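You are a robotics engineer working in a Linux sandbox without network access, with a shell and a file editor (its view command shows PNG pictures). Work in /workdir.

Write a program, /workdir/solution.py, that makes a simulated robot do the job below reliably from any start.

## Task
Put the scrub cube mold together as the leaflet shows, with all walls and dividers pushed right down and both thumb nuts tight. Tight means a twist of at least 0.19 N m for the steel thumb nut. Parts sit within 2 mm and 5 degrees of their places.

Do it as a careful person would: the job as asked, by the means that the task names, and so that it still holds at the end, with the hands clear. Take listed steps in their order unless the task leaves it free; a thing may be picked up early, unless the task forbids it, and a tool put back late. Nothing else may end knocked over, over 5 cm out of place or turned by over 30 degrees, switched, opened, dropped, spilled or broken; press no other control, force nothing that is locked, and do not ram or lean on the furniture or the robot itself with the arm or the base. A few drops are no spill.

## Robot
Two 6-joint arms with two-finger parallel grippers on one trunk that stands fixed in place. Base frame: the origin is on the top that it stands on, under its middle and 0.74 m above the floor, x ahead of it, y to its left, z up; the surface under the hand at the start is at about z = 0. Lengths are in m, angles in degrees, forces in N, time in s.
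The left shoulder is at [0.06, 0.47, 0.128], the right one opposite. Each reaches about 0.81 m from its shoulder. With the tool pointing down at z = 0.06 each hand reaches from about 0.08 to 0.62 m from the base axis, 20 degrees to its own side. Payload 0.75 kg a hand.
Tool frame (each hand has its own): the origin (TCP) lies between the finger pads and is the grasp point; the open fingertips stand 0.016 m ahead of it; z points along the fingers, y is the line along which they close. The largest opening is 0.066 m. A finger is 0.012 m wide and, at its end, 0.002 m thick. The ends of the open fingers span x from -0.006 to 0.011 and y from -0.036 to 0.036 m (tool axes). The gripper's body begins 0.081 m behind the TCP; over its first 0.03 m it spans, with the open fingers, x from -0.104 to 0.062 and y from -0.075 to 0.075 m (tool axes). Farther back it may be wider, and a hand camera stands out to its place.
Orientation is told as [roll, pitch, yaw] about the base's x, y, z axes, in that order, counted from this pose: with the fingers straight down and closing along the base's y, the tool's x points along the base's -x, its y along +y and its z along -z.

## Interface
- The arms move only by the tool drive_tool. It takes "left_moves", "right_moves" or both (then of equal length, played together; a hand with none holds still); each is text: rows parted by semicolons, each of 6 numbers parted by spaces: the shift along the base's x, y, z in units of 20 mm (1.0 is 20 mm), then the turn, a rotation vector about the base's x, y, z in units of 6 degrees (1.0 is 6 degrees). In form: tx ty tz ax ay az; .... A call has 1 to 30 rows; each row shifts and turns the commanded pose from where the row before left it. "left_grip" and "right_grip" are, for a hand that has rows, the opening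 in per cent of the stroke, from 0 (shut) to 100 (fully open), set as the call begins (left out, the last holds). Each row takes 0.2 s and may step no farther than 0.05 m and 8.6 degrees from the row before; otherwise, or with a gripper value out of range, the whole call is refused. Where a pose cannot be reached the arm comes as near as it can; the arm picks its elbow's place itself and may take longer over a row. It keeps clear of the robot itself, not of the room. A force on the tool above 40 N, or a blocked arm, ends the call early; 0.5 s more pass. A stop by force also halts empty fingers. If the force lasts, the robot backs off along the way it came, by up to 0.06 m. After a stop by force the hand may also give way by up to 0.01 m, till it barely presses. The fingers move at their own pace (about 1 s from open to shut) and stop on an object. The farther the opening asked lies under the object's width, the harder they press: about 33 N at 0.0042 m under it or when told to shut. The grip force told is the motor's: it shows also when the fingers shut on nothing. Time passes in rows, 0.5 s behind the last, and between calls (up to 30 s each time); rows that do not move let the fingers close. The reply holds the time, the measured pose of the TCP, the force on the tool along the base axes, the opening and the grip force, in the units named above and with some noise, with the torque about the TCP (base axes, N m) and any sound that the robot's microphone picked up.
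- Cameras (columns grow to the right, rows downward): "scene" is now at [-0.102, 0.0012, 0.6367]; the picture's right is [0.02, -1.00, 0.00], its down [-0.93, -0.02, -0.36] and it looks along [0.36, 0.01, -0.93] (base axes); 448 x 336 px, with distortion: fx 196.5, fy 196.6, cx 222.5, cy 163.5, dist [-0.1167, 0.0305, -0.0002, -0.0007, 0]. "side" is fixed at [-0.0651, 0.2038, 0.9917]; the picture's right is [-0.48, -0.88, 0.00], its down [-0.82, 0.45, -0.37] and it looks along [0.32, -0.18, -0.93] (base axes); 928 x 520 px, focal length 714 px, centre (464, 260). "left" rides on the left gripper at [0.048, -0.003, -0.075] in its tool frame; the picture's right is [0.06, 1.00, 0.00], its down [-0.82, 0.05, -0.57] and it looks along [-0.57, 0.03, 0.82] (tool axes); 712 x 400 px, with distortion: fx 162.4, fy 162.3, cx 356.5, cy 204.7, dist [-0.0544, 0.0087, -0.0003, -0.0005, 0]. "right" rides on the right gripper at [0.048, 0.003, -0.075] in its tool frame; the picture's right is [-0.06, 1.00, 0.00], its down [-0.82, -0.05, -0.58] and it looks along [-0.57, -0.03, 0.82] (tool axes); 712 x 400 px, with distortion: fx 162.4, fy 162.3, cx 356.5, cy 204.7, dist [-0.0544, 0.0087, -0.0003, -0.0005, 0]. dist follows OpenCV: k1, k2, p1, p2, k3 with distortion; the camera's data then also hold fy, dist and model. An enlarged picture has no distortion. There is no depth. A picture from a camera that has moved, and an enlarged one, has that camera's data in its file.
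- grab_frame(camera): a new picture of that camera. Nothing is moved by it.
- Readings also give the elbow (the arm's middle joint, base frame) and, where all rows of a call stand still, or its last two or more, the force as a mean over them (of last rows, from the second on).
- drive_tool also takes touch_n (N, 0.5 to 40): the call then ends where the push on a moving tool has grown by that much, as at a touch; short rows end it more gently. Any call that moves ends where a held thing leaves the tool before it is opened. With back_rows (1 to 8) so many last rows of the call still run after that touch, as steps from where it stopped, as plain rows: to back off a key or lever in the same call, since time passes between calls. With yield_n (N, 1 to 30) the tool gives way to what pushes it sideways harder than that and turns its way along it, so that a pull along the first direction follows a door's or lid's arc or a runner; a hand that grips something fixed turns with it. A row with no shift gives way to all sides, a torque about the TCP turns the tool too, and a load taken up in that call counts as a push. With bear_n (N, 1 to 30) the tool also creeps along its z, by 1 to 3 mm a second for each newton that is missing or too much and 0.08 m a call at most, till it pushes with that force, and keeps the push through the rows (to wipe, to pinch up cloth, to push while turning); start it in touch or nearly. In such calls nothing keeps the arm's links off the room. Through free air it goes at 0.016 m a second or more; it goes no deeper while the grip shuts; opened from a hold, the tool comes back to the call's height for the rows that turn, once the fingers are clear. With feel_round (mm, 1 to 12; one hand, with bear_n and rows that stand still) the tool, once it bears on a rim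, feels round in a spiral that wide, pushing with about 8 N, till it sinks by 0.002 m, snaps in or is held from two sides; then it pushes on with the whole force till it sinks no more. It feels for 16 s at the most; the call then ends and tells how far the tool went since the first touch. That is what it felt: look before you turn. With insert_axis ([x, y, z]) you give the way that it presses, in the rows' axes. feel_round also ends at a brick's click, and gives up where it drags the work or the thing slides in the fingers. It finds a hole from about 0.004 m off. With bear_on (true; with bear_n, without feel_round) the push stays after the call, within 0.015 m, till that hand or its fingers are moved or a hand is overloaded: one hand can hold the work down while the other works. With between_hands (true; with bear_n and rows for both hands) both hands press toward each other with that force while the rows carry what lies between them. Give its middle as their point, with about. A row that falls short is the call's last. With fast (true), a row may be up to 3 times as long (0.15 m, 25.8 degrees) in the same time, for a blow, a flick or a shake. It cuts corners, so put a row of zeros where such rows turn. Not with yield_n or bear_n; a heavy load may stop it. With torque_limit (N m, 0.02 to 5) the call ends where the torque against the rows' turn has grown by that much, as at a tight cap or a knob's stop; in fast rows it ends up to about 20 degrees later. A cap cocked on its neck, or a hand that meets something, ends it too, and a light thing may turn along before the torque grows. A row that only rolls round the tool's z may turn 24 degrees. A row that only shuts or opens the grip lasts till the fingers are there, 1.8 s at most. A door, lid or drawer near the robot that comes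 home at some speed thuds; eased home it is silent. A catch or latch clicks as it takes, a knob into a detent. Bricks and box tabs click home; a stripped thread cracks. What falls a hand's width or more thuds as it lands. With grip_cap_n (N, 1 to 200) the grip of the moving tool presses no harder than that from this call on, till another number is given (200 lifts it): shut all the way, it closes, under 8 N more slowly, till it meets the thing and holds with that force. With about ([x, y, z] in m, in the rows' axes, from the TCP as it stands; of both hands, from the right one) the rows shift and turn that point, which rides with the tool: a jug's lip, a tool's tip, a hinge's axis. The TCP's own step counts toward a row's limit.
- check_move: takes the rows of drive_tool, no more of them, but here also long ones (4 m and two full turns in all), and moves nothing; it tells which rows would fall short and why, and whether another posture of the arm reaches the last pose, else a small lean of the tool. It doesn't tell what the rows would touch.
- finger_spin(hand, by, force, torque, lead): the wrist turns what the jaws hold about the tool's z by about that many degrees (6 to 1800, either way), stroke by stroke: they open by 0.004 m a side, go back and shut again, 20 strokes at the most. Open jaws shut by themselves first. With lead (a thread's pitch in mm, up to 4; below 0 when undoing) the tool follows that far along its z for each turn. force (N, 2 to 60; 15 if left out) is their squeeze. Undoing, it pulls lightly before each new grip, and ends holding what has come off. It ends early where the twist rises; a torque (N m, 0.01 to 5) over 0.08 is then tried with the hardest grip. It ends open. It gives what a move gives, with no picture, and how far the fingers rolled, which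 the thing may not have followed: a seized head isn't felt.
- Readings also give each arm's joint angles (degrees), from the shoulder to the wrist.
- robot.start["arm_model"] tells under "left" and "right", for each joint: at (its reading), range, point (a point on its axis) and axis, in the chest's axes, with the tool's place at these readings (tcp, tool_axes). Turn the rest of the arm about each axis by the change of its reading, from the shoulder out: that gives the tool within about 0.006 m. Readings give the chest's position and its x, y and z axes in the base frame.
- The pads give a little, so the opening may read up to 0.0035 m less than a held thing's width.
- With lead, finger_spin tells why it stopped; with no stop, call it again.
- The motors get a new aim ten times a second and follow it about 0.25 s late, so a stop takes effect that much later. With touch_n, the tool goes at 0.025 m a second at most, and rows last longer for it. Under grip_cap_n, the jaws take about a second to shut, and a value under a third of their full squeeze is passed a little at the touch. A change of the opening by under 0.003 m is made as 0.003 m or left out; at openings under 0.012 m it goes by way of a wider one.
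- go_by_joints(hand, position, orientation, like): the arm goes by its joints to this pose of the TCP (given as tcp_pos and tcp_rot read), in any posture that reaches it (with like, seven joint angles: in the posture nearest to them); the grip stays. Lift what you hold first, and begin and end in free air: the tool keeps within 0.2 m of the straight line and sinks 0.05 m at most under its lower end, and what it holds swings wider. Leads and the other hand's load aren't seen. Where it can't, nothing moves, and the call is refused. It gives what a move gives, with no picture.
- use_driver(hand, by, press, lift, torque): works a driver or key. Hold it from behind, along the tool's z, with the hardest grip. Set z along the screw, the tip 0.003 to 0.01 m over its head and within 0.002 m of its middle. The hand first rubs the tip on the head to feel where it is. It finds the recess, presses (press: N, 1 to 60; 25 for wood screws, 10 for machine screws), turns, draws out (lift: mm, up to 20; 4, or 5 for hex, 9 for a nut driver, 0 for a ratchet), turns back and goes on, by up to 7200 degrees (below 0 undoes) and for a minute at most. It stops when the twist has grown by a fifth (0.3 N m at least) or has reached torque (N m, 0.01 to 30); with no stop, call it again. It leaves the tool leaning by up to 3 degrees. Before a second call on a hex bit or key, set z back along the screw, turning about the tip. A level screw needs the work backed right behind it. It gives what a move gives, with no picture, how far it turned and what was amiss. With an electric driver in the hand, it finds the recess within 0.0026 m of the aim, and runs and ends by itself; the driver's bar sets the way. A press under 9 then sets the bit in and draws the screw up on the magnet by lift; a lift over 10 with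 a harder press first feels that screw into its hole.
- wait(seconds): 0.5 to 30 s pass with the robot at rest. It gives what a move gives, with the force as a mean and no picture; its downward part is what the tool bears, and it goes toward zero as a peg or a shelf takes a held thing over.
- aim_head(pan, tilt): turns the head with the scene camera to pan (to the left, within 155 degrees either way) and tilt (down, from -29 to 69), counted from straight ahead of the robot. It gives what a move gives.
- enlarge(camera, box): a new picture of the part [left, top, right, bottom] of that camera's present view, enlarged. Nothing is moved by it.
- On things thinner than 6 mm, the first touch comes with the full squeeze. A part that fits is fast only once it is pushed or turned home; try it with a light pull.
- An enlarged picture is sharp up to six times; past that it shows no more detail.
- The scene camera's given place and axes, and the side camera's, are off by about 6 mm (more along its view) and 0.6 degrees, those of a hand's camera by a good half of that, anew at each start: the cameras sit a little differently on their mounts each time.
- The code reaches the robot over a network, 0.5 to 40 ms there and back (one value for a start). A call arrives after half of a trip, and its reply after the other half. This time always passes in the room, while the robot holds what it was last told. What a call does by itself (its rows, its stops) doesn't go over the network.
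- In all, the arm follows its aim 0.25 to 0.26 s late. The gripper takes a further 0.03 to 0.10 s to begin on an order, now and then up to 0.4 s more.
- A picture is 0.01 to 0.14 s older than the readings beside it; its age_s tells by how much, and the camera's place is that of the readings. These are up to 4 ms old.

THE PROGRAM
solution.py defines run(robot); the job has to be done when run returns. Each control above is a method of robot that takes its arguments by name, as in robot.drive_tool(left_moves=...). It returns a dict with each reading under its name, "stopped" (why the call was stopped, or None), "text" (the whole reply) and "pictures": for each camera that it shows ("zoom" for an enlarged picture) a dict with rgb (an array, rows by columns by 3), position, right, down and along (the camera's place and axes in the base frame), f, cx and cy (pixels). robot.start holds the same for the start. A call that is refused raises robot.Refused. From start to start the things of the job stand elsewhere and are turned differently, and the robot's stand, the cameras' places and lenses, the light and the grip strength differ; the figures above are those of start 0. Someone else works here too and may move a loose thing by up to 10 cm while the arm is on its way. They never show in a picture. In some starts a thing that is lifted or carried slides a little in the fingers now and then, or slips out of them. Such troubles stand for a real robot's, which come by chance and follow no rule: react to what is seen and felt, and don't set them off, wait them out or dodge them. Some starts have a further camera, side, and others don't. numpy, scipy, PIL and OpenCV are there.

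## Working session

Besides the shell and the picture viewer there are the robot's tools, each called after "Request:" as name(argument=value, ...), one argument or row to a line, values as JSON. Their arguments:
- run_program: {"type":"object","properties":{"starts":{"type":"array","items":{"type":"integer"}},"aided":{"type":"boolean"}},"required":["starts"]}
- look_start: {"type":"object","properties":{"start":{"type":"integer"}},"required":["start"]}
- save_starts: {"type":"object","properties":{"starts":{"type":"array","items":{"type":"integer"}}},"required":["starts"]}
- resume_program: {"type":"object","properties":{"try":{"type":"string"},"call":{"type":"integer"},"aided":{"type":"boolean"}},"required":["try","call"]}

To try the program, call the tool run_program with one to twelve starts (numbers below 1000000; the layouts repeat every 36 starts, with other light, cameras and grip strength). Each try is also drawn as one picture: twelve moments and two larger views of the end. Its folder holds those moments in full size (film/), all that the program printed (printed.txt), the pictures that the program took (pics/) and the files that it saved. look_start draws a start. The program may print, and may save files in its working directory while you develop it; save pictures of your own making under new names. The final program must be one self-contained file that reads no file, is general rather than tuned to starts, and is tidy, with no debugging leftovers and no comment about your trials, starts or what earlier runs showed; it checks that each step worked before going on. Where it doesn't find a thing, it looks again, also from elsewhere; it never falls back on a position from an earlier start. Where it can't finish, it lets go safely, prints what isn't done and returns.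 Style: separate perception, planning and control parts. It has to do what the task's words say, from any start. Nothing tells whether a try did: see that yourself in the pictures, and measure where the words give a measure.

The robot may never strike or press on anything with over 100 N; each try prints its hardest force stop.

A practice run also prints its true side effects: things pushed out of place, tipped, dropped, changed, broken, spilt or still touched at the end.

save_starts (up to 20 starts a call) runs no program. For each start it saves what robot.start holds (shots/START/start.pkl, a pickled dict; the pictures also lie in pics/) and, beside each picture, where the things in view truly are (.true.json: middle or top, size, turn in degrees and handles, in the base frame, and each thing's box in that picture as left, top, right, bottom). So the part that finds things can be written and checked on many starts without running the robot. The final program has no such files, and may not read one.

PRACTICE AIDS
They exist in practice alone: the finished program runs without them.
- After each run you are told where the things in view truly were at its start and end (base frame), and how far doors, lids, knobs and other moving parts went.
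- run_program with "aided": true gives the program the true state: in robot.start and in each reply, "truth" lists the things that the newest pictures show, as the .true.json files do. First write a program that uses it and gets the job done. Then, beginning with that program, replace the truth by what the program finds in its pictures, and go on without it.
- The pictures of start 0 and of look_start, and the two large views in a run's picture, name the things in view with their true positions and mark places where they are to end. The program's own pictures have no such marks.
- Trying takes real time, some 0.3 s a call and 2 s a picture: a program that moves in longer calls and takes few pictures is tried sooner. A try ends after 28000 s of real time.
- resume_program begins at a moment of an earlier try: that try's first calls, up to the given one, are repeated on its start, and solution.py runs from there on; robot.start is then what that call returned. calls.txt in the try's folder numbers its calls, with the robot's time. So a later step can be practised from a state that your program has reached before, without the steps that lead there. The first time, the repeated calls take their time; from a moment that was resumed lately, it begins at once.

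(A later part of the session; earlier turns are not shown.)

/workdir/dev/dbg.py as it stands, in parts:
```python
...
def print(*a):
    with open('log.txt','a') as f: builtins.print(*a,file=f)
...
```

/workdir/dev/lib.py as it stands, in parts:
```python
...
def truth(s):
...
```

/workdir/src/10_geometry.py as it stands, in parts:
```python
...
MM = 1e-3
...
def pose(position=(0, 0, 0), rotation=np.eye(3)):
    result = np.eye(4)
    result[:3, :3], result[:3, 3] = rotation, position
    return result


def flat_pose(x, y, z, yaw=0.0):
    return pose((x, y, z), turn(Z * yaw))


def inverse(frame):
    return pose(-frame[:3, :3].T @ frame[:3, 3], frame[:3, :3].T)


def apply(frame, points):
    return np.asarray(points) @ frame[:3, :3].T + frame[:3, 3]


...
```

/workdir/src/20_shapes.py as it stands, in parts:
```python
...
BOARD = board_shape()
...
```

```bash
cd /workdir; cat src/70_skills.py src/90_main.py
```

```text
# ======================================================================
# Control: taking, lowering and tightening
# ======================================================================

TIGHT = 0.19
CLEAR = 0.099          # the studs and all that is built stay under this height


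class Trouble(Exception):
    """A move did not work out."""


class Handler:
    """Takes a part with one arm and one grip, and lets it go again."""

    def __init__(self, arm, other, kit, part, grip):
        self.arm, self.other, self.kit, self.part, self.grip = arm, other, kit, part, grip
        self.width = pinched_width(part.shape, grip)
        self.origin = part.pose

    def go(self, *goals, **options):
        stopped = self.arm.go(*goals, **options)
        if stopped:
            raise Trouble(stopped)

    def line_up(self, goal):
        for _ in range(4):
            self.go(goal, pace=0.005, free=True)
            miss = self.arm.miss(goal)
            if norm(miss[:3] * [1, 1, 0.5]) < 0.8 * MM and norm(miss[3:]) < 0.5 * DEG:
                return

    def rise(self):
        """Straight up till the hand and its load are above everything."""
        arm = self.arm
        lift = CLEAR - (arm.load() if arm.part else arm.body()).corners()[:, 2].min()
        if lift > 0.004:
            self.go(shifted(arm.hand, Z * lift), pace=0.02)

    def surroundings(self):
        return self.kit.bodies(but=[self.part]) + [self.arm.body(), self.other.body()]

    def short_of_grip(self, distance):
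        return self.part.pose @ self.grip @ pose(-Z * distance)

    def find_part(self, shift_mm, turn_deg, view=None):
        part = self.part
        self.kit.settle(part)
        level = part.pose[2, 2] > np.cos(3 * DEG)
        doubts = ([shift_mm, shift_mm, 1], [1.2, 0.5, turn_deg]) if level else (shift_mm, 1.5 * turn_deg)
        view = view or close_view(self.arm, part, 2.5 * shift_mm * MM)
        if not measure_part([view], part, self.surroundings(), *doubts):
            raise Trouble(f"the {part.shape.name} is not where it was")

    def approach(self):
        """Looks at the part from close by; tells whether it is the way round that the grip was chosen for."""
        arm, above = self.arm, self.short_of_grip(0.07)
        above[2, 3] = max(above[2, 3], CLEAR + 0.02)
        arm.tried_grips.append(self.short_of_grip(0))
        self.rise()
        arm.swing_to(above)
        arm.set_fingers(opening_for(self.width))
        view = close_view(arm, self.part, 0.01)
        if self.part.shape is not NUT and is_other_way_round([view], self.part, self.surroundings()):
            return False
        self.find_part(3, 2, view)
        return True

    def pinches_part(self):
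        return max(self.width - 0.0045, 0.0004) < self.arm.opening < self.width + 0.002

    def holds_part(self):
        return self.arm.part is not None and self.pinches_part()

    def take(self):
        arm = self.arm
        self.go(self.short_of_grip(0.028), pace=0.02)
        self.find_part(1.5, 1)
        for _ in range(4):
            self.go(self.short_of_grip(0), pace=0.007, free=True)
            self.find_part(1, 1)
            miss = norm(arm.miss(self.short_of_grip(0))[:3])
            if miss < 1.5 * MM:
                break
        if miss > 6 * MM:
            raise Trouble(f"the hand does not get to the {self.part.shape.name}")
        arm.set_fingers(0)
        if not self.pinches_part():
            raise Trouble(f"the fingers did not close on the {self.part.shape.name}")
        arm.part, self.origin = self.part, self.part.pose
        arm.hold = arm.steady_hold = squared(inverse(arm.hand) @ self.part.pose)

    def check_hold(self, views):
        if not (self.pinches_part() and measure_hold(self.arm, self.kit, views)):
            raise Trouble(f"the {self.part.shape.name} is not seen in the fingers")

    def lift(self):
        self.go(shifted(self.arm.hand, Z * 0.02), pace=0.008)
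        self.rise()
        self.check_hold([wide_view(self.arm)])

    def bring(self, goal):
        """Carries the part to a pose over everything, keeping it as level as it was on the way."""
        arm = self.arm
        self.rise()
        start = arm.load().pose
        level = turn_upright(goal[:3, :3] @ start[2, :3]) @ goal[:3, :3]
        over = pose([*goal[:2, 3], max(goal[2, 3], start[2, 3])], level)
        self.go(over @ inverse(arm.hold), pose(over[:3, 3], goal[:3, :3]) @ inverse(arm.hold), pace=0.02)
        self.go(goal @ inverse(arm.hold), pace=0.008)

    def put_back(self):
        """Sets the part down where it stood. If it has swivelled in the fingers, the ground sets it straight."""
        straight = inverse(self.grip)
        on_pad = apply(inverse(self.arm.hold), PAD)
        hand = self.origin @ inverse(shifted(straight, PAD - apply(straight, on_pad)))
        self.bring(hand @ self.arm.hold)

    def open_fingers(self):
        if self.arm.part:
            self.arm.load()
        self.arm.follow([self.arm.joints] * 2, opening=max(self.width + 0.016, self.arm.opening))
        self.arm.part = None

    def let_go(self, distance=0.03):
        self.open_fingers()
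        self.go(self.arm.hand @ pose(-Z * distance), pace=0.012)


class Fitter(Handler):
    """Puts a part on its seat, while the other hand's camera and the head's watch."""

    def __init__(self, move, other, kit, survey):
        super().__init__(move.arm, other, kit, move.part, move.grip)
        self.move, self.step, self.watchers = move, move.step, [other, survey]

    def side_views(self):
        return side_views(self.watchers, [self.arm.body(), self.other.body()], self.kit, self.part)

    def look(self):
        """Measures the mold and the held part. The hand sees little of a part in grooves, so the watchers help."""
        arm, view = self.arm, wide_view(self.arm)
        if arm.part:
            arm.load()
        if not measure_mold(arm, self.kit, view):
            raise Trouble("the mold is not where it was")
        if arm.part:
            self.check_hold([view] + (self.side_views() if self.step.in_grooves else []))
        return view

    def foot(self):
        """The middle of the part's underside, as a frame of the part."""
        return pose(-Z * self.part.shape.size[2] / 2)

    def offset(self):
        """How far the part's underside is from its seat, in the seat's axes."""
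        seat = seat_of(self.move, self.kit) @ self.foot()
        return step_between(np.eye(4), inverse(seat) @ self.part.pose @ self.foot())

    def end_heights(self):
        offset = self.offset()
        return offset[2] + np.array([1, -1]) * offset[4] * self.part.shape.size[0] / 2

    def over_seat(self, height, x=0.0, y=0.0, dip=0.0):
        """The hand's pose that holds the part at a height over its seat; the end by the camera hangs lower by dip."""
        hold = self.arm.hold
        if -hold[2, 2] < np.cos(41 * DEG):
            raise Trouble(f"the {self.part.shape.name} has swivelled in the fingers")
        aim = pose((x, y, height), turn(Y * np.sign(hold[0, 0]) * dip / (self.part.shape.size[0] / 2)))
        return seat_of(self.move, self.kit) @ self.foot() @ aim @ inverse(hold @ self.foot())

    def has_entered(self):
        part = self.arm.load() if self.arm.part else self.part
        return self.move.seat is not None and self.step.has_entered(part, self.kit.base.pose @ self.move.seat)

    def carry(self):
        self.lift()
        self.rise()
        self.go(self.over_seat(CLEAR - (seat_of(self.move, self.kit) @ self.foot())[2, 3]), pace=0.03)
        self.look()
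        self.go(self.over_seat(self.step.entry + 0.008), pace=0.012)

    def wiggle_down(self, high, low, swings, dip=0.0):
        """Sinks the part while swinging it to and fro, so that it finds its way in."""
        phases = np.linspace(0, 2 * np.pi * swings, 8 * swings + 1)
        spots = zip(np.linspace(high, low, len(phases)), MM * np.sin(phases / 2), 2 * MM * np.sin(phases))
        self.go(*(self.over_seat(*spot, dip) for spot in spots), pace=0.02)

    def enter_grooves(self):
        """One end after the other."""
        entry, dip = self.step.entry, 1.4 * MM
        self.line_up(self.over_seat(entry + 6 * MM, dip=dip))
        self.line_up(self.over_seat(entry + 3 * MM, dip=dip))
        self.wiggle_down(entry + dip, entry - 5 * MM, 4, dip)

    def sink(self, height, gap, stalls):
        """A step down from a height that is gap above the next ledge. A caught part is eased and wiggled."""
        if stalls:
            self.line_up(self.over_seat(height + 2 * MM))
            self.wiggle_down(height, height - min(3 + 0.7 * stalls, 6.5) * MM, 2)
        elif gap > 0.009:
            self.go(self.over_seat(height - min(gap - 2 * MM, 0.005 + self.width / 3)), pace=0.004)
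        else:
            ledge = height - max(gap, 0)
            self.line_up(self.over_seat(ledge + 1.5 * MM))
            self.go(self.over_seat(ledge - 3 * MM), pace=0.003)

    def lower(self):
        """Lets the part down step by step, with a look after each."""
        step, stalls, lowest = self.step, 0, np.inf
        for _ in range(45):
            self.look()
            ends = self.end_heights()
            height = ends.mean()
            stalls = 0 if height < lowest - MM else stalls + 1
            lowest = lowest if stalls else height
            if ends.max() - step.ledges[-1] < 1.2 * MM or height - step.ledges[-1] < min(0.7 * stalls, 2.5) * MM:
                return
            outside = step.in_grooves and ends.max() > step.entry - 2 * MM
            binds = step.in_grooves and not outside and abs(self.offset()[4]) > 5 * DEG
            if binds or stalls > 6:
                break
            if outside:
                self.enter_grooves()
            else:
                gaps = height - step.ledges
                self.sink(height, gaps[gaps > -1.2 * MM].min(initial=gaps[-1]), stalls)
        raise Trouble(f"the {self.part.shape.name} does not go in")

    def fasten(self):
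        """Presses the part home, then eases off."""
        self.go(self.over_seat(-0.007), pace=0.004)
        self.go(self.over_seat(-0.001), pace=0.01)

    def inspect(self, tolerance):
        """Looks at the mold from above and from the sides, and counts the part as placed if it is right down."""
        arm, kit, part = self.arm, self.kit, self.part
        self.go(pose(kit.base.centre + Z * 0.14 - 0.03 * arm.hand[:3, 0], arm.hand[:3, :3]), opening=arm.STROKE)
        part.pose = seat_of(self.move, kit)
        view = self.look()
        part.pose = seat_of(self.move, kit)
        seen = measure_part([view] + self.side_views(), part, self.surroundings(), [0.5, 0.5, 1.5], [0.7, 1, 0.3])
        if not seen or self.end_heights().max() > tolerance or norm(self.offset()[:2]) > 2 * MM:
            raise Trouble(f"the {part.shape.name} is not right down")
        kit.place(part, self.move.seat)
        measure_play(arm, kit, view)


class NutFitter(Fitter):
    """Puts a nut on its stud and screws it tight."""

    def nut_height(self):
        """How far the nut is above its seat."""
        view = self.look()
        self.part.pose = shifted(seat_of(self.move, self.kit), Z * self.offset()[2])
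        if not measure_part([view], self.part, self.surroundings(), [0.3, 0.3, 1], [1, 1, 0]):
            raise Trouble("the thumb nut is not seen on its stud")
        return self.offset()[2]

    def regrip(self, pad, room):
        """Takes the nut afresh at that point of the hand, with room for the wrist to turn it."""
        arm = self.arm
        self.open_fingers()
        arm.roll_wrist(min(max(arm.wrist_room(1) - room, 12 * DEG - arm.wrist_room(-1)), 0))
        self.nut_height()
        top = apply(self.part.pose, self.step.grip_points[0])
        self.line_up(pinch(top, self.step.grip_depth, heading(-arm.hand[:3, 0]), 0, pad))
        arm.set_fingers(0)
        if not self.pinches_part():
            raise Trouble("the fingers did not close on the thumb nut")

    def run_down(self):
        """Runs the nut down its stud by whole turns of the wrist, till it resists."""
        arm = self.arm
        for _ in range(14):
            self.regrip(NUT_IN_HAND, 2 * np.pi)
            self.go(shifted(arm.hand, -Z * MM))
            pace = (23 if self.offset()[2] > 3.2 * MM else 12) * DEG
            if arm.roll_wrist(arm.wrist_room(1) - 12 * DEG, pace, torque_limit=0.11):
                return
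        raise Trouble("the thumb nut does not run down")

    def twist_tight(self):
        """Twists on by small steps till the torque is well over tight, whatever friction adds to its reading."""
        arm, twists = self.arm, [0]
        self.regrip(PAD, 60 * DEG)
        start, pivot = arm.hand, self.part.centre
        for angle in np.arange(2.5, 30, 1.2) * DEG:
            self.go(motion(np.r_[0, 0, 0, -Z * angle], pivot) @ start)
            twists.append(arm.torque[2])
            if np.mean(twists[-3:]) > TIGHT + 0.1:
                return True
        return np.mean(twists[-6:]) > TIGHT + 0.04

    def fasten(self):
        for _ in range(3):
            self.run_down()
            if self.twist_tight() and self.nut_height() < 1.5 * MM:
                return
        raise Trouble("the thumb nut does not get tight")


# ======================================================================
# The job
# ======================================================================

class Job:
    """Works through the leaflet; after each trouble it clears the hands, looks afresh and goes on."""
    SPARE_ATTEMPTS = 7

    def __init__(self, robot):
        self.troubles = (Trouble, robot.Refused)
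        self.arms = [Arm(robot, "left"), Arm(robot, "right")]
        self.survey, self.kit, self.handlers = Survey(robot), None, []

    def rest_pose(self, arm):
        """Out of the other arm's way and of the head's sight, with the hand's camera toward the mold."""
        middle = self.kit.base.centre[1] if self.kit else 0.1
        return downward((0.35, middle + arm.sign * 0.46, 0.22), -arm.sign * 95 * DEG)

    def park(self, arm):
        if norm(arm.miss(self.rest_pose(arm))[:3]) > 0.03:
            if arm.hand[2, 3] < CLEAR + 0.02:
                arm.go(shifted(arm.hand, Z * (CLEAR + 0.04 - arm.hand[2, 3])))
            arm.swing_to(self.rest_pose(arm))
            arm.set_fingers(arm.STROKE)

    def calibrate(self, arm):
        """Shows the hand's camera its own fingers, then the base from several sides."""
        def hover(x, y, z, yaw):
            arm.swing_to(downward(self.kit.base.centre + [x, y * arm.sign, z], yaw * arm.sign * DEG))
            arm.set_fingers(0.04)

        for height in (0.12, 0.09, 0.16):
            hover(0, 0.04, height, -90)
            if measure_fingers(arm):
                break
        for _ in range(3):
            for spot in ((0, 0.1, 0.18, -90), (-0.04, 0.05, 0.13, 0), (0, 0.02, 0.13, 70), (0.02, 0.05, 0.13, -160)):
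                hover(*spot)
                measure_hand(arm, self.kit)
            self.park(arm)
            if len(arm.calibration.sightings) >= 4:
                return
            self.find_mold()
        raise Trouble(f"the {arm.side} hand's camera does not find the base")

    def find_mold(self):
        if not self.survey.find_mold(self.kit):
            raise Trouble("the mold is not to be seen")

    def prepare(self):
        for arm in self.arms:
            self.park(arm)
        self.kit = self.survey.find_kit()
        if not self.kit:
            raise Trouble("the mold's base is not to be seen")
        for step in STEPS:
            self.survey.find_parts(self.kit, step.shape, len(step.places))
        for arm in self.arms:
            self.calibrate(arm)

    def hand_over(self, giver, taker, meeting):
        """The giver holds a fallen part out with its top toward the taker, who sets it upright."""
        giver.lift()
        giver.bring(meeting)
        giver.check_hold([wide_view(giver.arm)])
        if not taker.approach():
            raise Trouble(f"the {giver.part.shape.name} is the other way round")
        taker.take()
        taker.origin = spare_place(taker.arm, self.kit, taker.part, taker.grip)
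        giver.let_go(0.08)
        self.park(giver.arm)
        taker.bring(pose(meeting[:3, 3], turn_upright(meeting[:3, 2]) @ meeting[:3, :3]))

    def insert(self, fitter):
        """Carries and lowers the part; while it stays in the hand, that is tried again after a look from the head."""
        for last in (False, False, True):
            try:
                if not fitter.has_entered():
                    fitter.carry()
                return fitter.lower()
            except Trouble as trouble:
                if last or fitter.has_entered() or not fitter.holds_part():
                    raise
                print(f"Trying again: {trouble}.")
            fitter.rise()
            aside = self.kit.base.centre + [-0.03, 0.27 * fitter.arm.sign, 0.17]
            fitter.go(pose(aside, fitter.arm.hand[:3, :3]))
            self.find_mold()

    def make(self, move):
        other = self.arms[move.arm is self.arms[0]]
        fitter = (NutFitter if move.part.shape is NUT else Fitter)(move, other, self.kit, self.survey)
        picker = Handler(other, move.arm, self.kit, move.part, move.offer.grip) if move.offer else fitter
        self.handlers, pressed_before = [fitter, picker], fitter.has_entered()
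        self.park(picker.other)
        if not picker.approach():
            return
        picker.take()
        if move.offer:
            self.hand_over(picker, fitter, move.offer.meeting)
        if move.seat is None:
            self.clear_hands()
            return
        self.insert(fitter)
        fitter.fasten()
        fitter.let_go()
        fitter.inspect((2 if pressed_before else 1.3) * MM)

    def clear_hands(self):
        """Leaves a part that has entered where it is, sets any other back, and parks both arms."""
        while self.handlers:
            handler = self.handlers.pop(0)
            if norm(handler.arm.miss(self.rest_pose(handler.arm))[:3]) < 0.03:
                continue
            for _ in range(3):
                with contextlib.suppress(*self.troubles):
                    if handler.holds_part() and not (isinstance(handler, Fitter) and handler.has_entered()):
                        handler.put_back()
                    break
            with contextlib.suppress(*self.troubles):
                handler.let_go(0.05)
            self.park(handler.arm)
        for arm in self.arms:
            self.park(arm)

    def look_afresh(self, step):
        self.find_mold()
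        free = step.free_places(self.kit)
        hints = [part.pose for part in self.kit.loose if part.shape is step.shape]
        hints += [shifted(self.kit.base.pose @ place, Z * height) for place in free for height in {0, *step.ledges}]
        views = side_views(self.arms, [], self.kit, self.kit.board)
        self.survey.find_parts(self.kit, step.shape, len(free), hints, views)

    def do_step(self, step):
        attempts = len(step.places) + self.SPARE_ATTEMPTS
        while step.free_places(self.kit):
            attempts -= 1
            if attempts < 0:
                raise Trouble(f"a {step.shape.name} could not be put in")
            try:
                move = next_move(self.arms, self.kit, step)
                if not move:
                    raise Trouble(f"no {step.shape.name} is in sight and in reach")
                self.make(move)
            except self.troubles as trouble:
                print(f"Looking afresh: {trouble}.")
                self.clear_hands()
                self.look_afresh(step)

    def missing(self):
        counts = [(len(step.free_places(self.kit) if self.kit else step.places), step.shape.name) for step in STEPS]
        return ", ".join(f"{count} x {name}" for count, name in counts if count)


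def run(robot):
    job = Job(robot)
    try:
        job.prepare()
        for step in STEPS:
            job.do_step(step)
        print("The mold is put together: walls and dividers are right down and both nuts are tight.")
    except job.troubles as trouble:
        print(f"Stopped, as {trouble}. Not done: {job.missing()}.")
    with contextlib.suppress(*job.troubles):
        job.clear_hands()
```

```bash
cd /workdir; cat dev/mk.sh dev/dbg.py dev/e17.py dev/drop.py dev/e32.py dev/res.sh dev/ed.py; ls; ls tries 2>/dev/null | tail -20
```

```text
#!/bin/bash
# usage: mk.sh [dev files...]  -> solution.py
cd /workdir; cat src/[1-9]*.py > solution.py
for f in "$@"; do echo >> solution.py; cat dev/$f >> solution.py; done
python3 -m py_compile solution.py && wc -l solution.py
import pickle, time
np.set_printoptions(precision=2, suppress=True, linewidth=200)
SH={'long mold wall':LONG_WALL,'short mold wall':SHORT_WALL,'long divider':LONG_DIVIDER,'short divider':SHORT_DIVIDER,'steel thumb nut':NUT,'mold base':BASE,'mold parts board':BOARD}
def fs(s): return '[%s | %s]'%(' '.join('%5.2f'%v for v in s[:3]/MM),' '.join('%5.2f'%v for v in s[3:]/DEG))
def draw(p,scale=1):
    im=np.clip(p.view.image,0,255).astype(np.uint8)
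    im=cv2.resize(im,None,fx=scale,fy=scale,interpolation=cv2.INTER_CUBIC)
    ag=(p.weights*np.exp(-.5*(p.offsets/1.2)**2)).max(1) if len(p.points) else []
    for uv,a in zip(p.pixels,ag):
        cv2.circle(im,tuple(int(round(v*16)) for v in (uv+.5)*scale-.5),18,(0,255,0) if a>.4 else (0,90,255) if a>.15 else (255,0,0),-1,cv2.LINE_AA,4)
    return im
_n=[0]
def dump(m,tag):
    for p in m.probes:
        _n[0]+=1; cv2.imwrite('m%03d_%s.jpg'%(_n[0],tag),draw(p)[...,::-1],[cv2.IMWRITE_JPEG_QUALITY,92])
    return _n[0]
class Proxy:
    def __init__(s,robot,n=0): s.__dict__.update(r=robot,n=n,start=robot.start,last=robot.start,truth=robot.start.get('truth'))
    def __getattr__(s,k):
        if k.startswith('__') or k=='r': raise AttributeError(k)
        f=getattr(s.r,k)
        if k=='Refused': return f
        def g(**a):
            s.n+=1; r=f(**a)
            if 'left_tcp_pos' in r: s.last=r
            if r.get('truth'): s.truth=r['truth']
            for key in r:
                if 'sound' in key or 'hear' in key or 'micro' in key: print('   SOUND',s.n,key,r[key])
            if r.get('stopped'): print('   STOP',s.n,k,r['stopped'])
            return r
        return g
_G=globals()
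class _Pk(pickle.Pickler):
    def persistent_id(s,o):
        if type(o) is Proxy: return 'robot'
        if isinstance(o,type) and _G.get(o.__name__) is o: return o.__name__
        if isinstance(o,Shape):
            for k,v in _G.items():
                if v is o: return k
        if isinstance(o,type) and o.__name__=='Refused': return 'Refused'
        if isinstance(o,Step): return 'STEPS[%d]'%STEPS.index(o)
def checkpoint(P,state,tag):
    with open('ck_%d.pkl'%P.n,'wb') as f: _Pk(f).dump(state)
    print('== checkpoint',P.n,tag,'t=%.0f'%P.last['time'])
def restore(robot,run,n):
    P=Proxy(robot,n)
    class U(pickle.Unpickler):
        def persistent_load(s,k): return P if k=='robot' else robot.Refused if k=='Refused' else eval(k,_G)
    return P,U(open('/workdir/runs/%s/ck_%d.pkl'%(run,n),'rb')).load()
import builtins
def print(*a):
    with open('log.txt','a') as f: builtins.print(*a,file=f)
import sys,os,traceback
_me=match_edges; _M=[]; _last={'hold':(0,0),'mold':(0,0)}; JOB=None
def match_edges(*a,**k):
    m=_me(*a,**k); _M.append((m,m.bodies[0].pose)); del _M[:-40]; return m
def _watch(tag):
    f=_G['measure_'+tag]
    def g(*a,**k):
        _M.clear(); ok=f(*a,**k); m=max(_M,key=lambda x:x[0].support)[0]; c=_last[tag+'n']=_last.get(tag+'n',0)+1
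        d=step_between(_M[0][1],m.bodies[0].pose); big=norm(d[:3])>.002 or norm(d[3:])>1.5*DEG
        _last[tag]=(dump(m,tag) if (tag=='part' or m.support<0.85 or big or c%6==0) else 0,m.support); _last[tag+'v']=len(m.probes)
        if not ok or big or m.support<0.8: print('  #%d'%_last[tag][0],tag,'' if ok else 'FAILED',fs(d),' '.join('%.2f'%x[0].support for x in _M),m.count)
        return ok
    _G['measure_'+tag]=g
for _t in ('hold','mold','part'): _watch(_t)
def _wrap(cls,name,before=None,after=None):
    f=getattr(cls,name)
    def g(s,*a,**k):
        if before: before(s,*a)
        r=f(s,*a,**k)
        if after: after(s,r)
        return r
    setattr(cls,name,g)
_iow=is_other_way_round
def is_other_way_round(*a):
    _M.clear(); r=_iow(*a); print('  way',r,' '.join('%.2f'%x[0].support for x in _M)); return r
def _true(P,part):
    T=[t for t in P.truth or [] if SH.get(t['name']) is part.shape]
    if not T: return ''
    t=min(T,key=lambda t:norm(t['centre']-part.centre)); z=part.corners()[:,2]
    return 'T %s %s'%(((t['centre']-part.centre)/MM).round(1),((t['foot_top_z']-np.r_[z.min(),z.max()])/MM).round(1))+' foot %.0f'%(t['foot_top_z'][0]/MM)
def _say(s,r):
    a=s.arm; fr=sys._getframe(2); L=fr.f_locals
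    print('   ',fr.f_code.co_name[:4],L.get('stalls',' '),fs(s.offset()),'c%d'%a.robot.n,'F%.0f,%.0f,%.1f'%tuple(a.force),'#%d %.2f'%_last['hold'],'v%d'%_last.get('holdv',0),'#%d %.2f'%_last['mold'],_true(s.arm.robot,s.part))
def _base(s): return 'base %s %.1f'%(s.kit.base.centre/MM,heading(s.kit.base.pose[:3,0])/DEG)
def _where(p): return '%s yaw %.0f roll %.0f pitch %.0f'%((p.centre/MM).round(),heading(p.pose[:3,0])/DEG,np.arctan2(-p.pose[2,1],p.pose[2,2])/DEG,np.arcsin(p.pose[2,0])/DEG)
def _move(j,mv):
    print('MOVE',mv.step.shape.name,mv.arm.side,'[stand up]' if mv.seat is None else ((j.kit.base.pose@mv.seat)[:2,3]/MM).round(),'from',_where(mv.part),'OFFER' if mv.offer else '','cost %.1f'%mv.cost,'lean %.0f'%np.degrees(np.arcsin(mv.grip[2,0])))
_nm=next_move
def next_move(arms,kit,step):
    if JOB: checkpoint(arms[0].robot,JOB,step.shape.name)
    return _nm(arms,kit,step)
_EX=[]
_wrap(Survey,'examine',after=lambda s,r:_EX.append(r))
_fp=Survey.find_parts
def _fp2(s,kit,shape,count,*a):
    _EX.clear(); n=s.robot.n; _fp(s,kit,shape,count,*a); print('SURVEY',shape.name,count,'c%d..%d'%(n,s.robot.n),'rest',' '.join('%.2f'%v for v in sorted((m.support for m in _EX if m.found not in kit.loose),reverse=True)[:5]))
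    for m in _EX:
        if m.found in kit.loose: print('  FOUND #%d %.2f'%(dump(m,'survey'),m.support),_where(m.found),_true(s.robot,m.found))
    if a or sum(p.shape is shape for p in kit.loose)<count: print('  TRUE',[(t['centre'],t['yaw'],t['tilt']) for t in s.robot.truth or [] if SH.get(t['name']) is shape])
Survey.find_parts=_fp2
_wrap(Job,'make',before=_move)
_wrap(Job,'look_afresh',before=lambda j,st:checkpoint(j.survey.robot,j,'afresh'))
_wrap(Job,'clear_hands',before=lambda j:checkpoint(j.survey.robot,j,'clear'))
_wrap(Job,'hand_over',before=lambda j,*a:checkpoint(j.survey.robot,j,'handover'),after=lambda j,r:print('  handed'))
_wrap(Job,'calibrate',after=lambda j,r:print('CAL',[(len(a.calibration.sightings),fs(step_between(a.told_mount,a.mount))) for a in j.arms]))
_wrap(Fitter,'look',after=_say)
_wrap(Fitter,'lower',before=lambda s:(print('  hold',fs(step_between(inverse(s.move.grip),s.arm.hold)),'w',s.arm.opening,'stretch %.3f'%s.arm.stretch(s.arm.hand),np.degrees(s.arm.joints).round()),checkpoint(s.arm.robot,JOB,'lower')),after=lambda s,r:print('  lowered t=%.0f'%s.arm.robot.last['time']))
_wrap(NutFitter,'fasten',before=lambda s:checkpoint(s.arm.robot,JOB,'tighten'),after=lambda s,r:print('  TIGHT',s.arm.torque,_base(s)))
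_wrap(NutFitter,'nut_height',after=lambda s,r:print('      hand',(s.arm.hand[:3,3]-s.part.centre)/MM,s.arm.hand[:2,2]/DEG,_base(s)))
def _placed(kit,part,seat):
    if JOB and JOB.handlers: s=JOB.handlers[0]; print('  SEATED #%d %.2f'%_last['part'],'v%d'%_last['partv'],fs(s.offset()),s.end_heights()/MM,_true(s.arm.robot,part))
_wrap(Kit,'place',before=_placed)
def finish(job):
    try:
        for step in STEPS: job.do_step(step)
        print('DONE t=%.0f'%job.survey.robot.last['time'])
    except job.troubles as e: print('NOT DONE',e,job.missing())
    for a in job.arms: job.park(a)
def run(robot):
    try: run1(robot)
    except Exception: print('CRASH',traceback.format_exc()); raise
_restore=restore
def restore(*a):
    P,j=_restore(*a)
    for arm in j.arms:
        if not hasattr(arm,'lead'): arm.lead=Lead()
        if not hasattr(arm,'tried_grips'): arm.tried_grips=[]
    return P,j
_tr=Arm.take_readings
def _tr2(s,reply): _tr(s,reply); s.force=np.array(reply[s.side+'_ft_force']); _TW.append(s.torque[2])
Arm.take_readings=_tr2; _TW=[]
_wrap(NutFitter,'twist_tight',before=lambda s:_TW.clear(),after=lambda s,r:print('  TWISTS',r,np.array(_TW)))
def run1(robot):
    global JOB
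    P=Proxy(robot); JOB=j=Job(P); j.prepare(); finish(j)
# practice hook: lets parts go in mid-carry to exercise the recovery
DROPS={}; RNG=np.random.default_rng(0); URANGE=[0,1.05]; EARLY=.6; _dropped=[-1]
_carry=Fitter.carry
def _carry2(s):
    k=s.part.shape.name
    if DROPS.get(k,0)<=0 or _dropped[0]==len(s.kit.placed): return _carry(s)
    DROPS[k]-=1; a=s.arm; _dropped[0]=len(s.kit.placed)
    if RNG.uniform()<EARLY:
        h=RNG.uniform(0,.06); s.go(shifted(a.hand,Z*(.02+h)),pace=.01); a.go(shifted(a.hand,Z*.03),pace=.01,opening=a.opening+.008)
        print('DROP',k,'u=h%.0f'%(20+h/MM),(a.hand[:3,3]/MM).round()); raise Trouble('dropped')
    s.lift(); s.rise()
    goal=s.over_seat(CLEAR-(seat_of(s.move,s.kit)@s.foot())[2,3])
    path=[a.joints]+a.straight_path(a.joints,a.joints_for(a.within_reach(goal)),.03)
    u=float(np.clip(RNG.uniform(*URANGE),0,1)); i=int(round(u*(len(path)-1)))
    a.follow(path[:i+1]); a.follow((path[i+1:]+[path[-1]]*3)[:3],opening=a.opening+.012)
    print('DROP',k,'u=%.2f'%u,(a.hand[:3,3]/MM).round())
    raise Trouble('dropped')
Fitter.carry=_carry2
_fp3=Survey.find_parts
def _fp4(s,kit,shape,count,hints=(),views=()):
    if views:
        ov=next(s.overviews())
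        with open('find_%d.pkl'%s.robot.n,'wb') as f: _Pk(f).dump((s,kit,shape,count,hints,views,ov,s.robot.truth))
    _fp3(s,kit,shape,count,*((hints,views) if hints or views else ()))
Survey.find_parts=_fp4
_la=Job.look_afresh; _fails=[0]
def _la2(j,step):
    e=sys.exc_info()[1]; _fails[0]=0 if 'dropped' in str(e) else _fails[0]+1
    if _fails[0]>3: raise Trouble('too many troubles')
    _la(j,step)
Job.look_afresh=_la2; Job.SPARE_ATTEMPTS=40
_wrap(Kit,'place',before=lambda *a:_fails.__setitem__(0,0))
def until(j,n):
    try:
        for step in STEPS[:n]: j.do_step(step)
        print('DONE t=%.0f'%j.survey.robot.last['time'])
    except j.troubles as e: print('NOT DONE',e)
def run1(robot):
    global JOB,RNG
    RNG=np.random.default_rng(int(np.sum(robot.start['pictures']['scene']['rgb'])))
    DROPS.update({'long wall':1,'short wall':2,'thumb nut':2,'long divider':2,'short divider':3})
    P=Proxy(robot); JOB=j=Job(P); j.prepare()
    for step in STEPS:
        _fails[0]=0
        try: j.do_step(step)
        except j.troubles as e: print('NOT DONE',e)
    print('DONE t=%.0f'%j.survey.robot.last['time']); j.clear_hands()
#!/bin/bash
# res.sh run:ck:laststep ...  -> solution.py that resumes any of these checkpoints
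cd /workdir; python3 - "$@" <<'P'
import sys
C=[]
for a in sys.argv[1:]:
    run,ck,last=a.split(':'); run=run.replace('_','_start')
    l=[l for l in open(f'/workdir/runs/{run}/log.txt') if l.startswith('== checkpoint %s '%ck)][-1]
    C.append((float(l.split('t=')[-1]),run,int(ck),l.split()[3],[int(c) for c in last]))
open('/workdir/dev/e33.py','w').write('''def run1(robot):
    global JOB
    _,run,ck,tag,steps=min(%r,key=lambda c:abs(c[0]-robot.start['time']))
    P,j=restore(robot,run,ck); JOB=j
    if tag=='clear': j.clear_hands()
    if tag in('afresh','clear'): j.look_afresh(STEPS[steps[0]])
    try:
        for k in steps: j.do_step(STEPS[k])
        print('DONE t=%%.0f'%%P.last['time'])
    except j.troubles as e: print('NOT DONE',e)
    j.clear_hands()
'''%C)
P
dev/mk.sh dbg.py drop.py e33.py
def sub(f,a,b):
    f='/workdir/src/'+[n for n in __import__('os').listdir('/workdir/src') if n.startswith(str(f))][0]
    s=open(f).read(); assert s.count(a)==1,(f,a,s.count(a)); open(f,'w').write(s.replace(a,b))
def span(f,a,b,new):
    f='/workdir/src/'+[n for n in __import__('os').listdir('/workdir/src') if n.startswith(str(f))][0]
    s=open(f).read(); assert s.count(a)==1,(f,a,s.count(a)); i=s.index(a); k=s.index(b,i+1); open(f,'w').write(s[:i]+new+s[k:])
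__pycache__
dev
old
pics
runs
shots
solution.py
src
start0
```

```bash
cd /workdir; ls runs | tail -12; cat dev/t_find.py; cat dev/t_find2.py; cat dev/lib.py; cat dev/sum.py
```

```text
035_start56
035_start57
035_start60
036_start50
037_start57
038_start50
039_start38
039_start46
039_start61
039_start64
039_start65
039_start68
exec(open('/workdir/dev/lib.py').read())
def offline(s,run,n,ov):
    """head pictures come from the recorded zooms that cover the points best"""
    z=zooms(run); V=[]
    calls={int(l.split()[0]):l.split()[3] for l in open(f'/workdir/runs/{run}/calls.txt')}
    c=n
    while calls.get(c)=='enlarge': c-=1
    c+=1
    while calls.get(c)=='enlarge':
        v=View(picture(z[c])); c+=1
        if v.size[0]<500: v.pose=v.pose@s.correction; V.append(v)
    s.overviews=lambda:iter([ov])
    s.picture=lambda pts,most=6:max([v for v in V if v.shows(v.project(pts)[0],0).all()]+[ov],key=lambda v:v.f)
if __name__=='__main__':
  for run,n,s,kit,shape,count,hints,views,ov,T in finds(sys.argv[1]):
    if len(sys.argv)>2 and str(n) not in sys.argv[2:] and shape.name not in sys.argv[2:]: continue
    offline(s,run,n,ov); EX=[]; ex=s.examine
    s.examine=lambda *a:(EX.append(ex(*a)),EX[-1])[1]
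    t=time.time(); s.find_parts(kit,shape,count,hints,views)
    print(run[4:],n,'%.0fs'%(time.time()-t),[(t['centre'],t['tilt']) for t in T if SH.get(t['name']) is shape],' '.join('%.2f'%v for v in sorted(m.support for m in EX)[::-1][:6]))
    for m in EX:
        if m.found in kit.loose: print('     %.2f'%m.support,((m.found.centre-frame_offset(run,kit))/MM).round(),'tilt %.0f'%np.degrees(np.arccos(np.clip(m.found.pose[2,2],-1,1))),'yaw %.0f'%(heading(m.found.pose[:3,0])/DEG),m.count)
__name__='x'
exec(open('/workdir/dev/t_find.py').read())
last=None
for run,n,s,kit,shape,count,hints,views,ov,T in sorted(finds(sys.argv[1]),key=lambda e:e[:2]):
    if len(sys.argv)>2 and str(n) not in sys.argv[2:] and shape.name not in sys.argv[2:]: continue
    off=frame_offset(run,kit); TT=[t for t in T if SH.get(t['name']) is shape and all(norm(t['centre']+off-p.centre)>.004 for p in kit.placed)]
    key=str([np.round(t['centre'],2) for t in TT])
    if key==last: continue
    last=key; offline(s,run,n,ov); EX=[]; ex=s.examine
    s.examine=lambda *a:(EX.append(ex(*a)),EX[-1])[1]
    s.find_parts(kit,shape,count,hints,views); M=[m for m in EX if m.found in kit.loose]; o=[]
    for t in TT:
        m=min(M,key=lambda m:norm(m.found.centre-off-t['centre']),default=None); d=norm(m.found.centre-off-t['centre'])/MM if m else 99
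        o.append('%.2f d%.0f t%.0f/%d'%(m.support,d,np.degrees(np.arccos(np.clip(m.found.pose[2,2],-1,1))),t['tilt']) if d<8 else 'MISS %s %d'%(t['centre'],t['tilt']))
    print(run[9:],n,len(M),'/',count,' | '.join(o),flush=True)
import glob,pickle,json,time,sys
for _f in sorted(glob.glob('/workdir/src/[1-9]*.py')): exec(compile(open(_f).read(),_f,'exec'))
from PIL import Image
np.set_printoptions(precision=2,suppress=True,linewidth=200)
SH={'long mold wall':LONG_WALL,'short mold wall':SHORT_WALL,'long divider':LONG_DIVIDER,'short divider':SHORT_DIVIDER,'steel thumb nut':NUT,'mold base':BASE,'mold parts board':BOARD}
def truth(s):
    T={}
    for f in glob.glob(f'/workdir/shots/{s%36}/pics/*.true.json'):
        for t in json.load(open(f))['things']: T[(t['name'],tuple(t['centre']))]=t
    out=[]
    for k in sorted(T):
        t=T[k]
        if t['name'] not in SH: continue
        c=list(t['centre']); sh=SH[t['name']]
        if sh in (BASE,BOARD): c[2]=0.009
        b=Body(sh,flat_pose(*c,t['yaw']*DEG)); b.tilt=t['tilt']; out.append(b)
    return out
def fs(s): return '[%s | %s]'%(' '.join('%5.2f'%v for v in s[:3]/MM),' '.join('%5.2f'%v for v in s[3:]/DEG))
def draw(p,scale=1):
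    im=np.clip(p.view.image,0,255).astype(np.uint8)
    im=cv2.resize(im,None,fx=scale,fy=scale,interpolation=cv2.INTER_CUBIC)
    ag=(p.weights*np.exp(-.5*(p.offsets/1.2)**2)).max(1) if len(p.points) else []
    for uv,a in zip(p.pixels,ag):
        cv2.circle(im,tuple(int(round(v*16)) for v in (uv+.5)*scale-.5),20,(0,255,0) if a>.4 else (0,90,255) if a>.15 else (255,0,0),-1,cv2.LINE_AA,4)
    return im
def sheet(ims,out='/tmp/a.png',cols=2):
    w=max(i.shape[1] for i in ims); h=max(i.shape[0] for i in ims)
    W=Image.new('RGB',(w*cols,h*((len(ims)+cols-1)//cols)))
    for k,i in enumerate(ims): W.paste(Image.fromarray(np.clip(i,0,255).astype(np.uint8)),(w*(k%cols),h*(k//cols)))
    W.save(out)
def tcp(r,h):
    return pose(r[h+'_tcp_pos'],Rotation.from_euler('xyz',r[h+'_tcp_rot'],degrees=True).as_matrix()@np.diag([-1.,1,-1]))
def looks(path):
    L=pickle.load(open(path,'rb')); last=None
    for n,k,r,c in L:
        if 'left_tcp_pos' in r: last=r
        if n=='enlarge': yield k['camera'],r['pictures']['zoom'],last,c
def zooms(run):
    calls=[int(l.split()[0]) for l in open(f'/workdir/runs/{run}/calls.txt') if 'enlarge' in l]
    files=sorted(glob.glob(f'/workdir/runs/{run}/pics/*_zoom.png'),key=lambda f:int(f.split('/')[-1].split('_')[0]))
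    return dict(zip(calls[-len(files):],files))
def picture(f):
    d=json.load(open(f[:-4]+'.json')); d['rgb']=np.array(Image.open(f).convert('RGB')); return d
class Replay:
    def __init__(s,run): s.z=zooms(run); s.n=0
    def enlarge(s,**k): return {'pictures':{'zoom':picture(s.z[s.n])}}
def restore(run,n):
    P=Replay(run); P.n=n; G=globals()
    class U(pickle.Unpickler):
        def persistent_load(s,k): return P if k=='robot' else RuntimeError if k=='Refused' else eval(k,G)
    j=U(open('/workdir/runs/%s/ck_%d.pkl'%(run,n),'rb')).load()
    for a in j.arms: a.__dict__.setdefault('lead',Lead()); a.__dict__.setdefault('tried_grips',[])
    return P,j
def cks(run): return [(int(l.split()[2]),l.split()[3]) for l in open(f'/workdir/runs/{run}/log.txt') if l.startswith('== checkpoint')]
def finds(pat):
    for f in sorted(glob.glob('/workdir/runs/%s*/find_*.pkl'%pat)):
        run=f.split('/')[3]; P=Replay(run); G=globals()
        class U(pickle.Unpickler):
            def persistent_load(s,k): return P if k=='robot' else RuntimeError if k=='Refused' else eval(k,G)
        yield (run,int(f.split('_')[-1][:-4]),*U(open(f,'rb')).load())
def crop(v,p,half=28,k=4,im=None):
    c=v.project(np.array(p))[0]
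    return cv2.warpAffine(v.image if im is None else im,np.array([[k,0,k*(half-c[0])],[0,k,k*(half-c[1])]]),(2*half*k,2*half*k),flags=cv2.INTER_CUBIC)
def frame_offset(run,kit):
    b=[b for b in truth(int(run.split('start')[1])) if b.shape is BOARD][0]
    return (kit.board.centre-b.centre)*[1,1,0]
import sys,glob,re
for f in sorted(glob.glob('/workdir/runs/%s*/log.txt'%sys.argv[1]),key=lambda f:int(f.split('start')[1].split('/')[0])):
    out=[]; n=0; ck=0
    def flush():
        global n
        if n: out.append(str(n))
        n=0
    for l in open(f):
        w=l.split()
        if not w: continue
        if l.startswith('== check'): ck=w[2]
        if w[0]=='lowe': n+=1
        if w[0]=='MOVE': flush(); out.append('| '+w[1][0].upper()+w[2][0]+w[3][0]+('*' if 'OFFER' in l else '')+(':'+w[-1] if w[-1] not in('0','-0') else ''))
        if w[0]=='TIGHT': flush(); out.append('T'+l.split(']')[0].split()[-1][1:])
        if w[0]=='STOP' and 'torque grew' not in l: out.append('<STOP %s %s>'%(w[1],l.split(':',1)[-1].strip()[:30]))
        if w[0]=='SOUND' and 'None' not in l and '[]' not in l: out.append('<'+l.strip()[:50]+'>')
        if w[0] in('Looking','Trying','NOT','CRASH','Stopped,','DROP'): flush(); out.append('\n    @%s '%ck+l.strip()[:90])
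        if w[0]=='DONE': flush(); out.append(l.strip())
    print(f.split('/')[3][9:],' '.join(out))
```

```bash
cd /workdir; cat > /tmp/t.py <<'E'
exec(open('/workdir/dev/lib.py').read())
for s in range(36):
    T=truth(s); b=[t for t in T if t.shape is BOARD][0]
    P=b.pose@flat_pose(0,0,0,np.pi*(b.pose[0,1]<0))
    print(s,sorted([tuple((apply(inverse(P),t.centre)[:2]/MM).round().astype(int).tolist()) for t in T if t.shape.thin],key=lambda p:p[1]))
E
python3 /tmp/t.py | awk 'NR%3==1'
```

```text
0 [(225, -79), (225, -34), (225, 9), (225, 54), (225, 99)]
3 [(225, -79), (225, -34), (225, 9), (225, 54), (225, 99)]
6 [(225, -79), (225, -34), (225, 9), (225, 54), (225, 99)]
9 [(225, -79), (225, -34), (225, 9), (225, 54), (225, 99)]
12 [(225, -79), (225, -34), (225, 9), (225, 54), (225, 99)]
15 [(225, -79), (225, -34), (225, 9), (225, 54), (225, 99)]
18 [(225, -79), (225, -34), (225, 9), (225, 54), (225, 99)]
21 [(225, -79), (225, -34), (225, 9), (225, 54), (225, 99)]
24 [(225, -79), (225, -34), (225, 9), (225, 54), (225, 99)]
27 [(225, -79), (225, -34), (225, 9), (225, 54), (225, 99)]
30 [(225, -79), (225, -34), (225, 9), (225, 54), (225, 99)]
33 [(225, -79), (225, -34), (225, 9), (225, 54), (225, 99)]
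```

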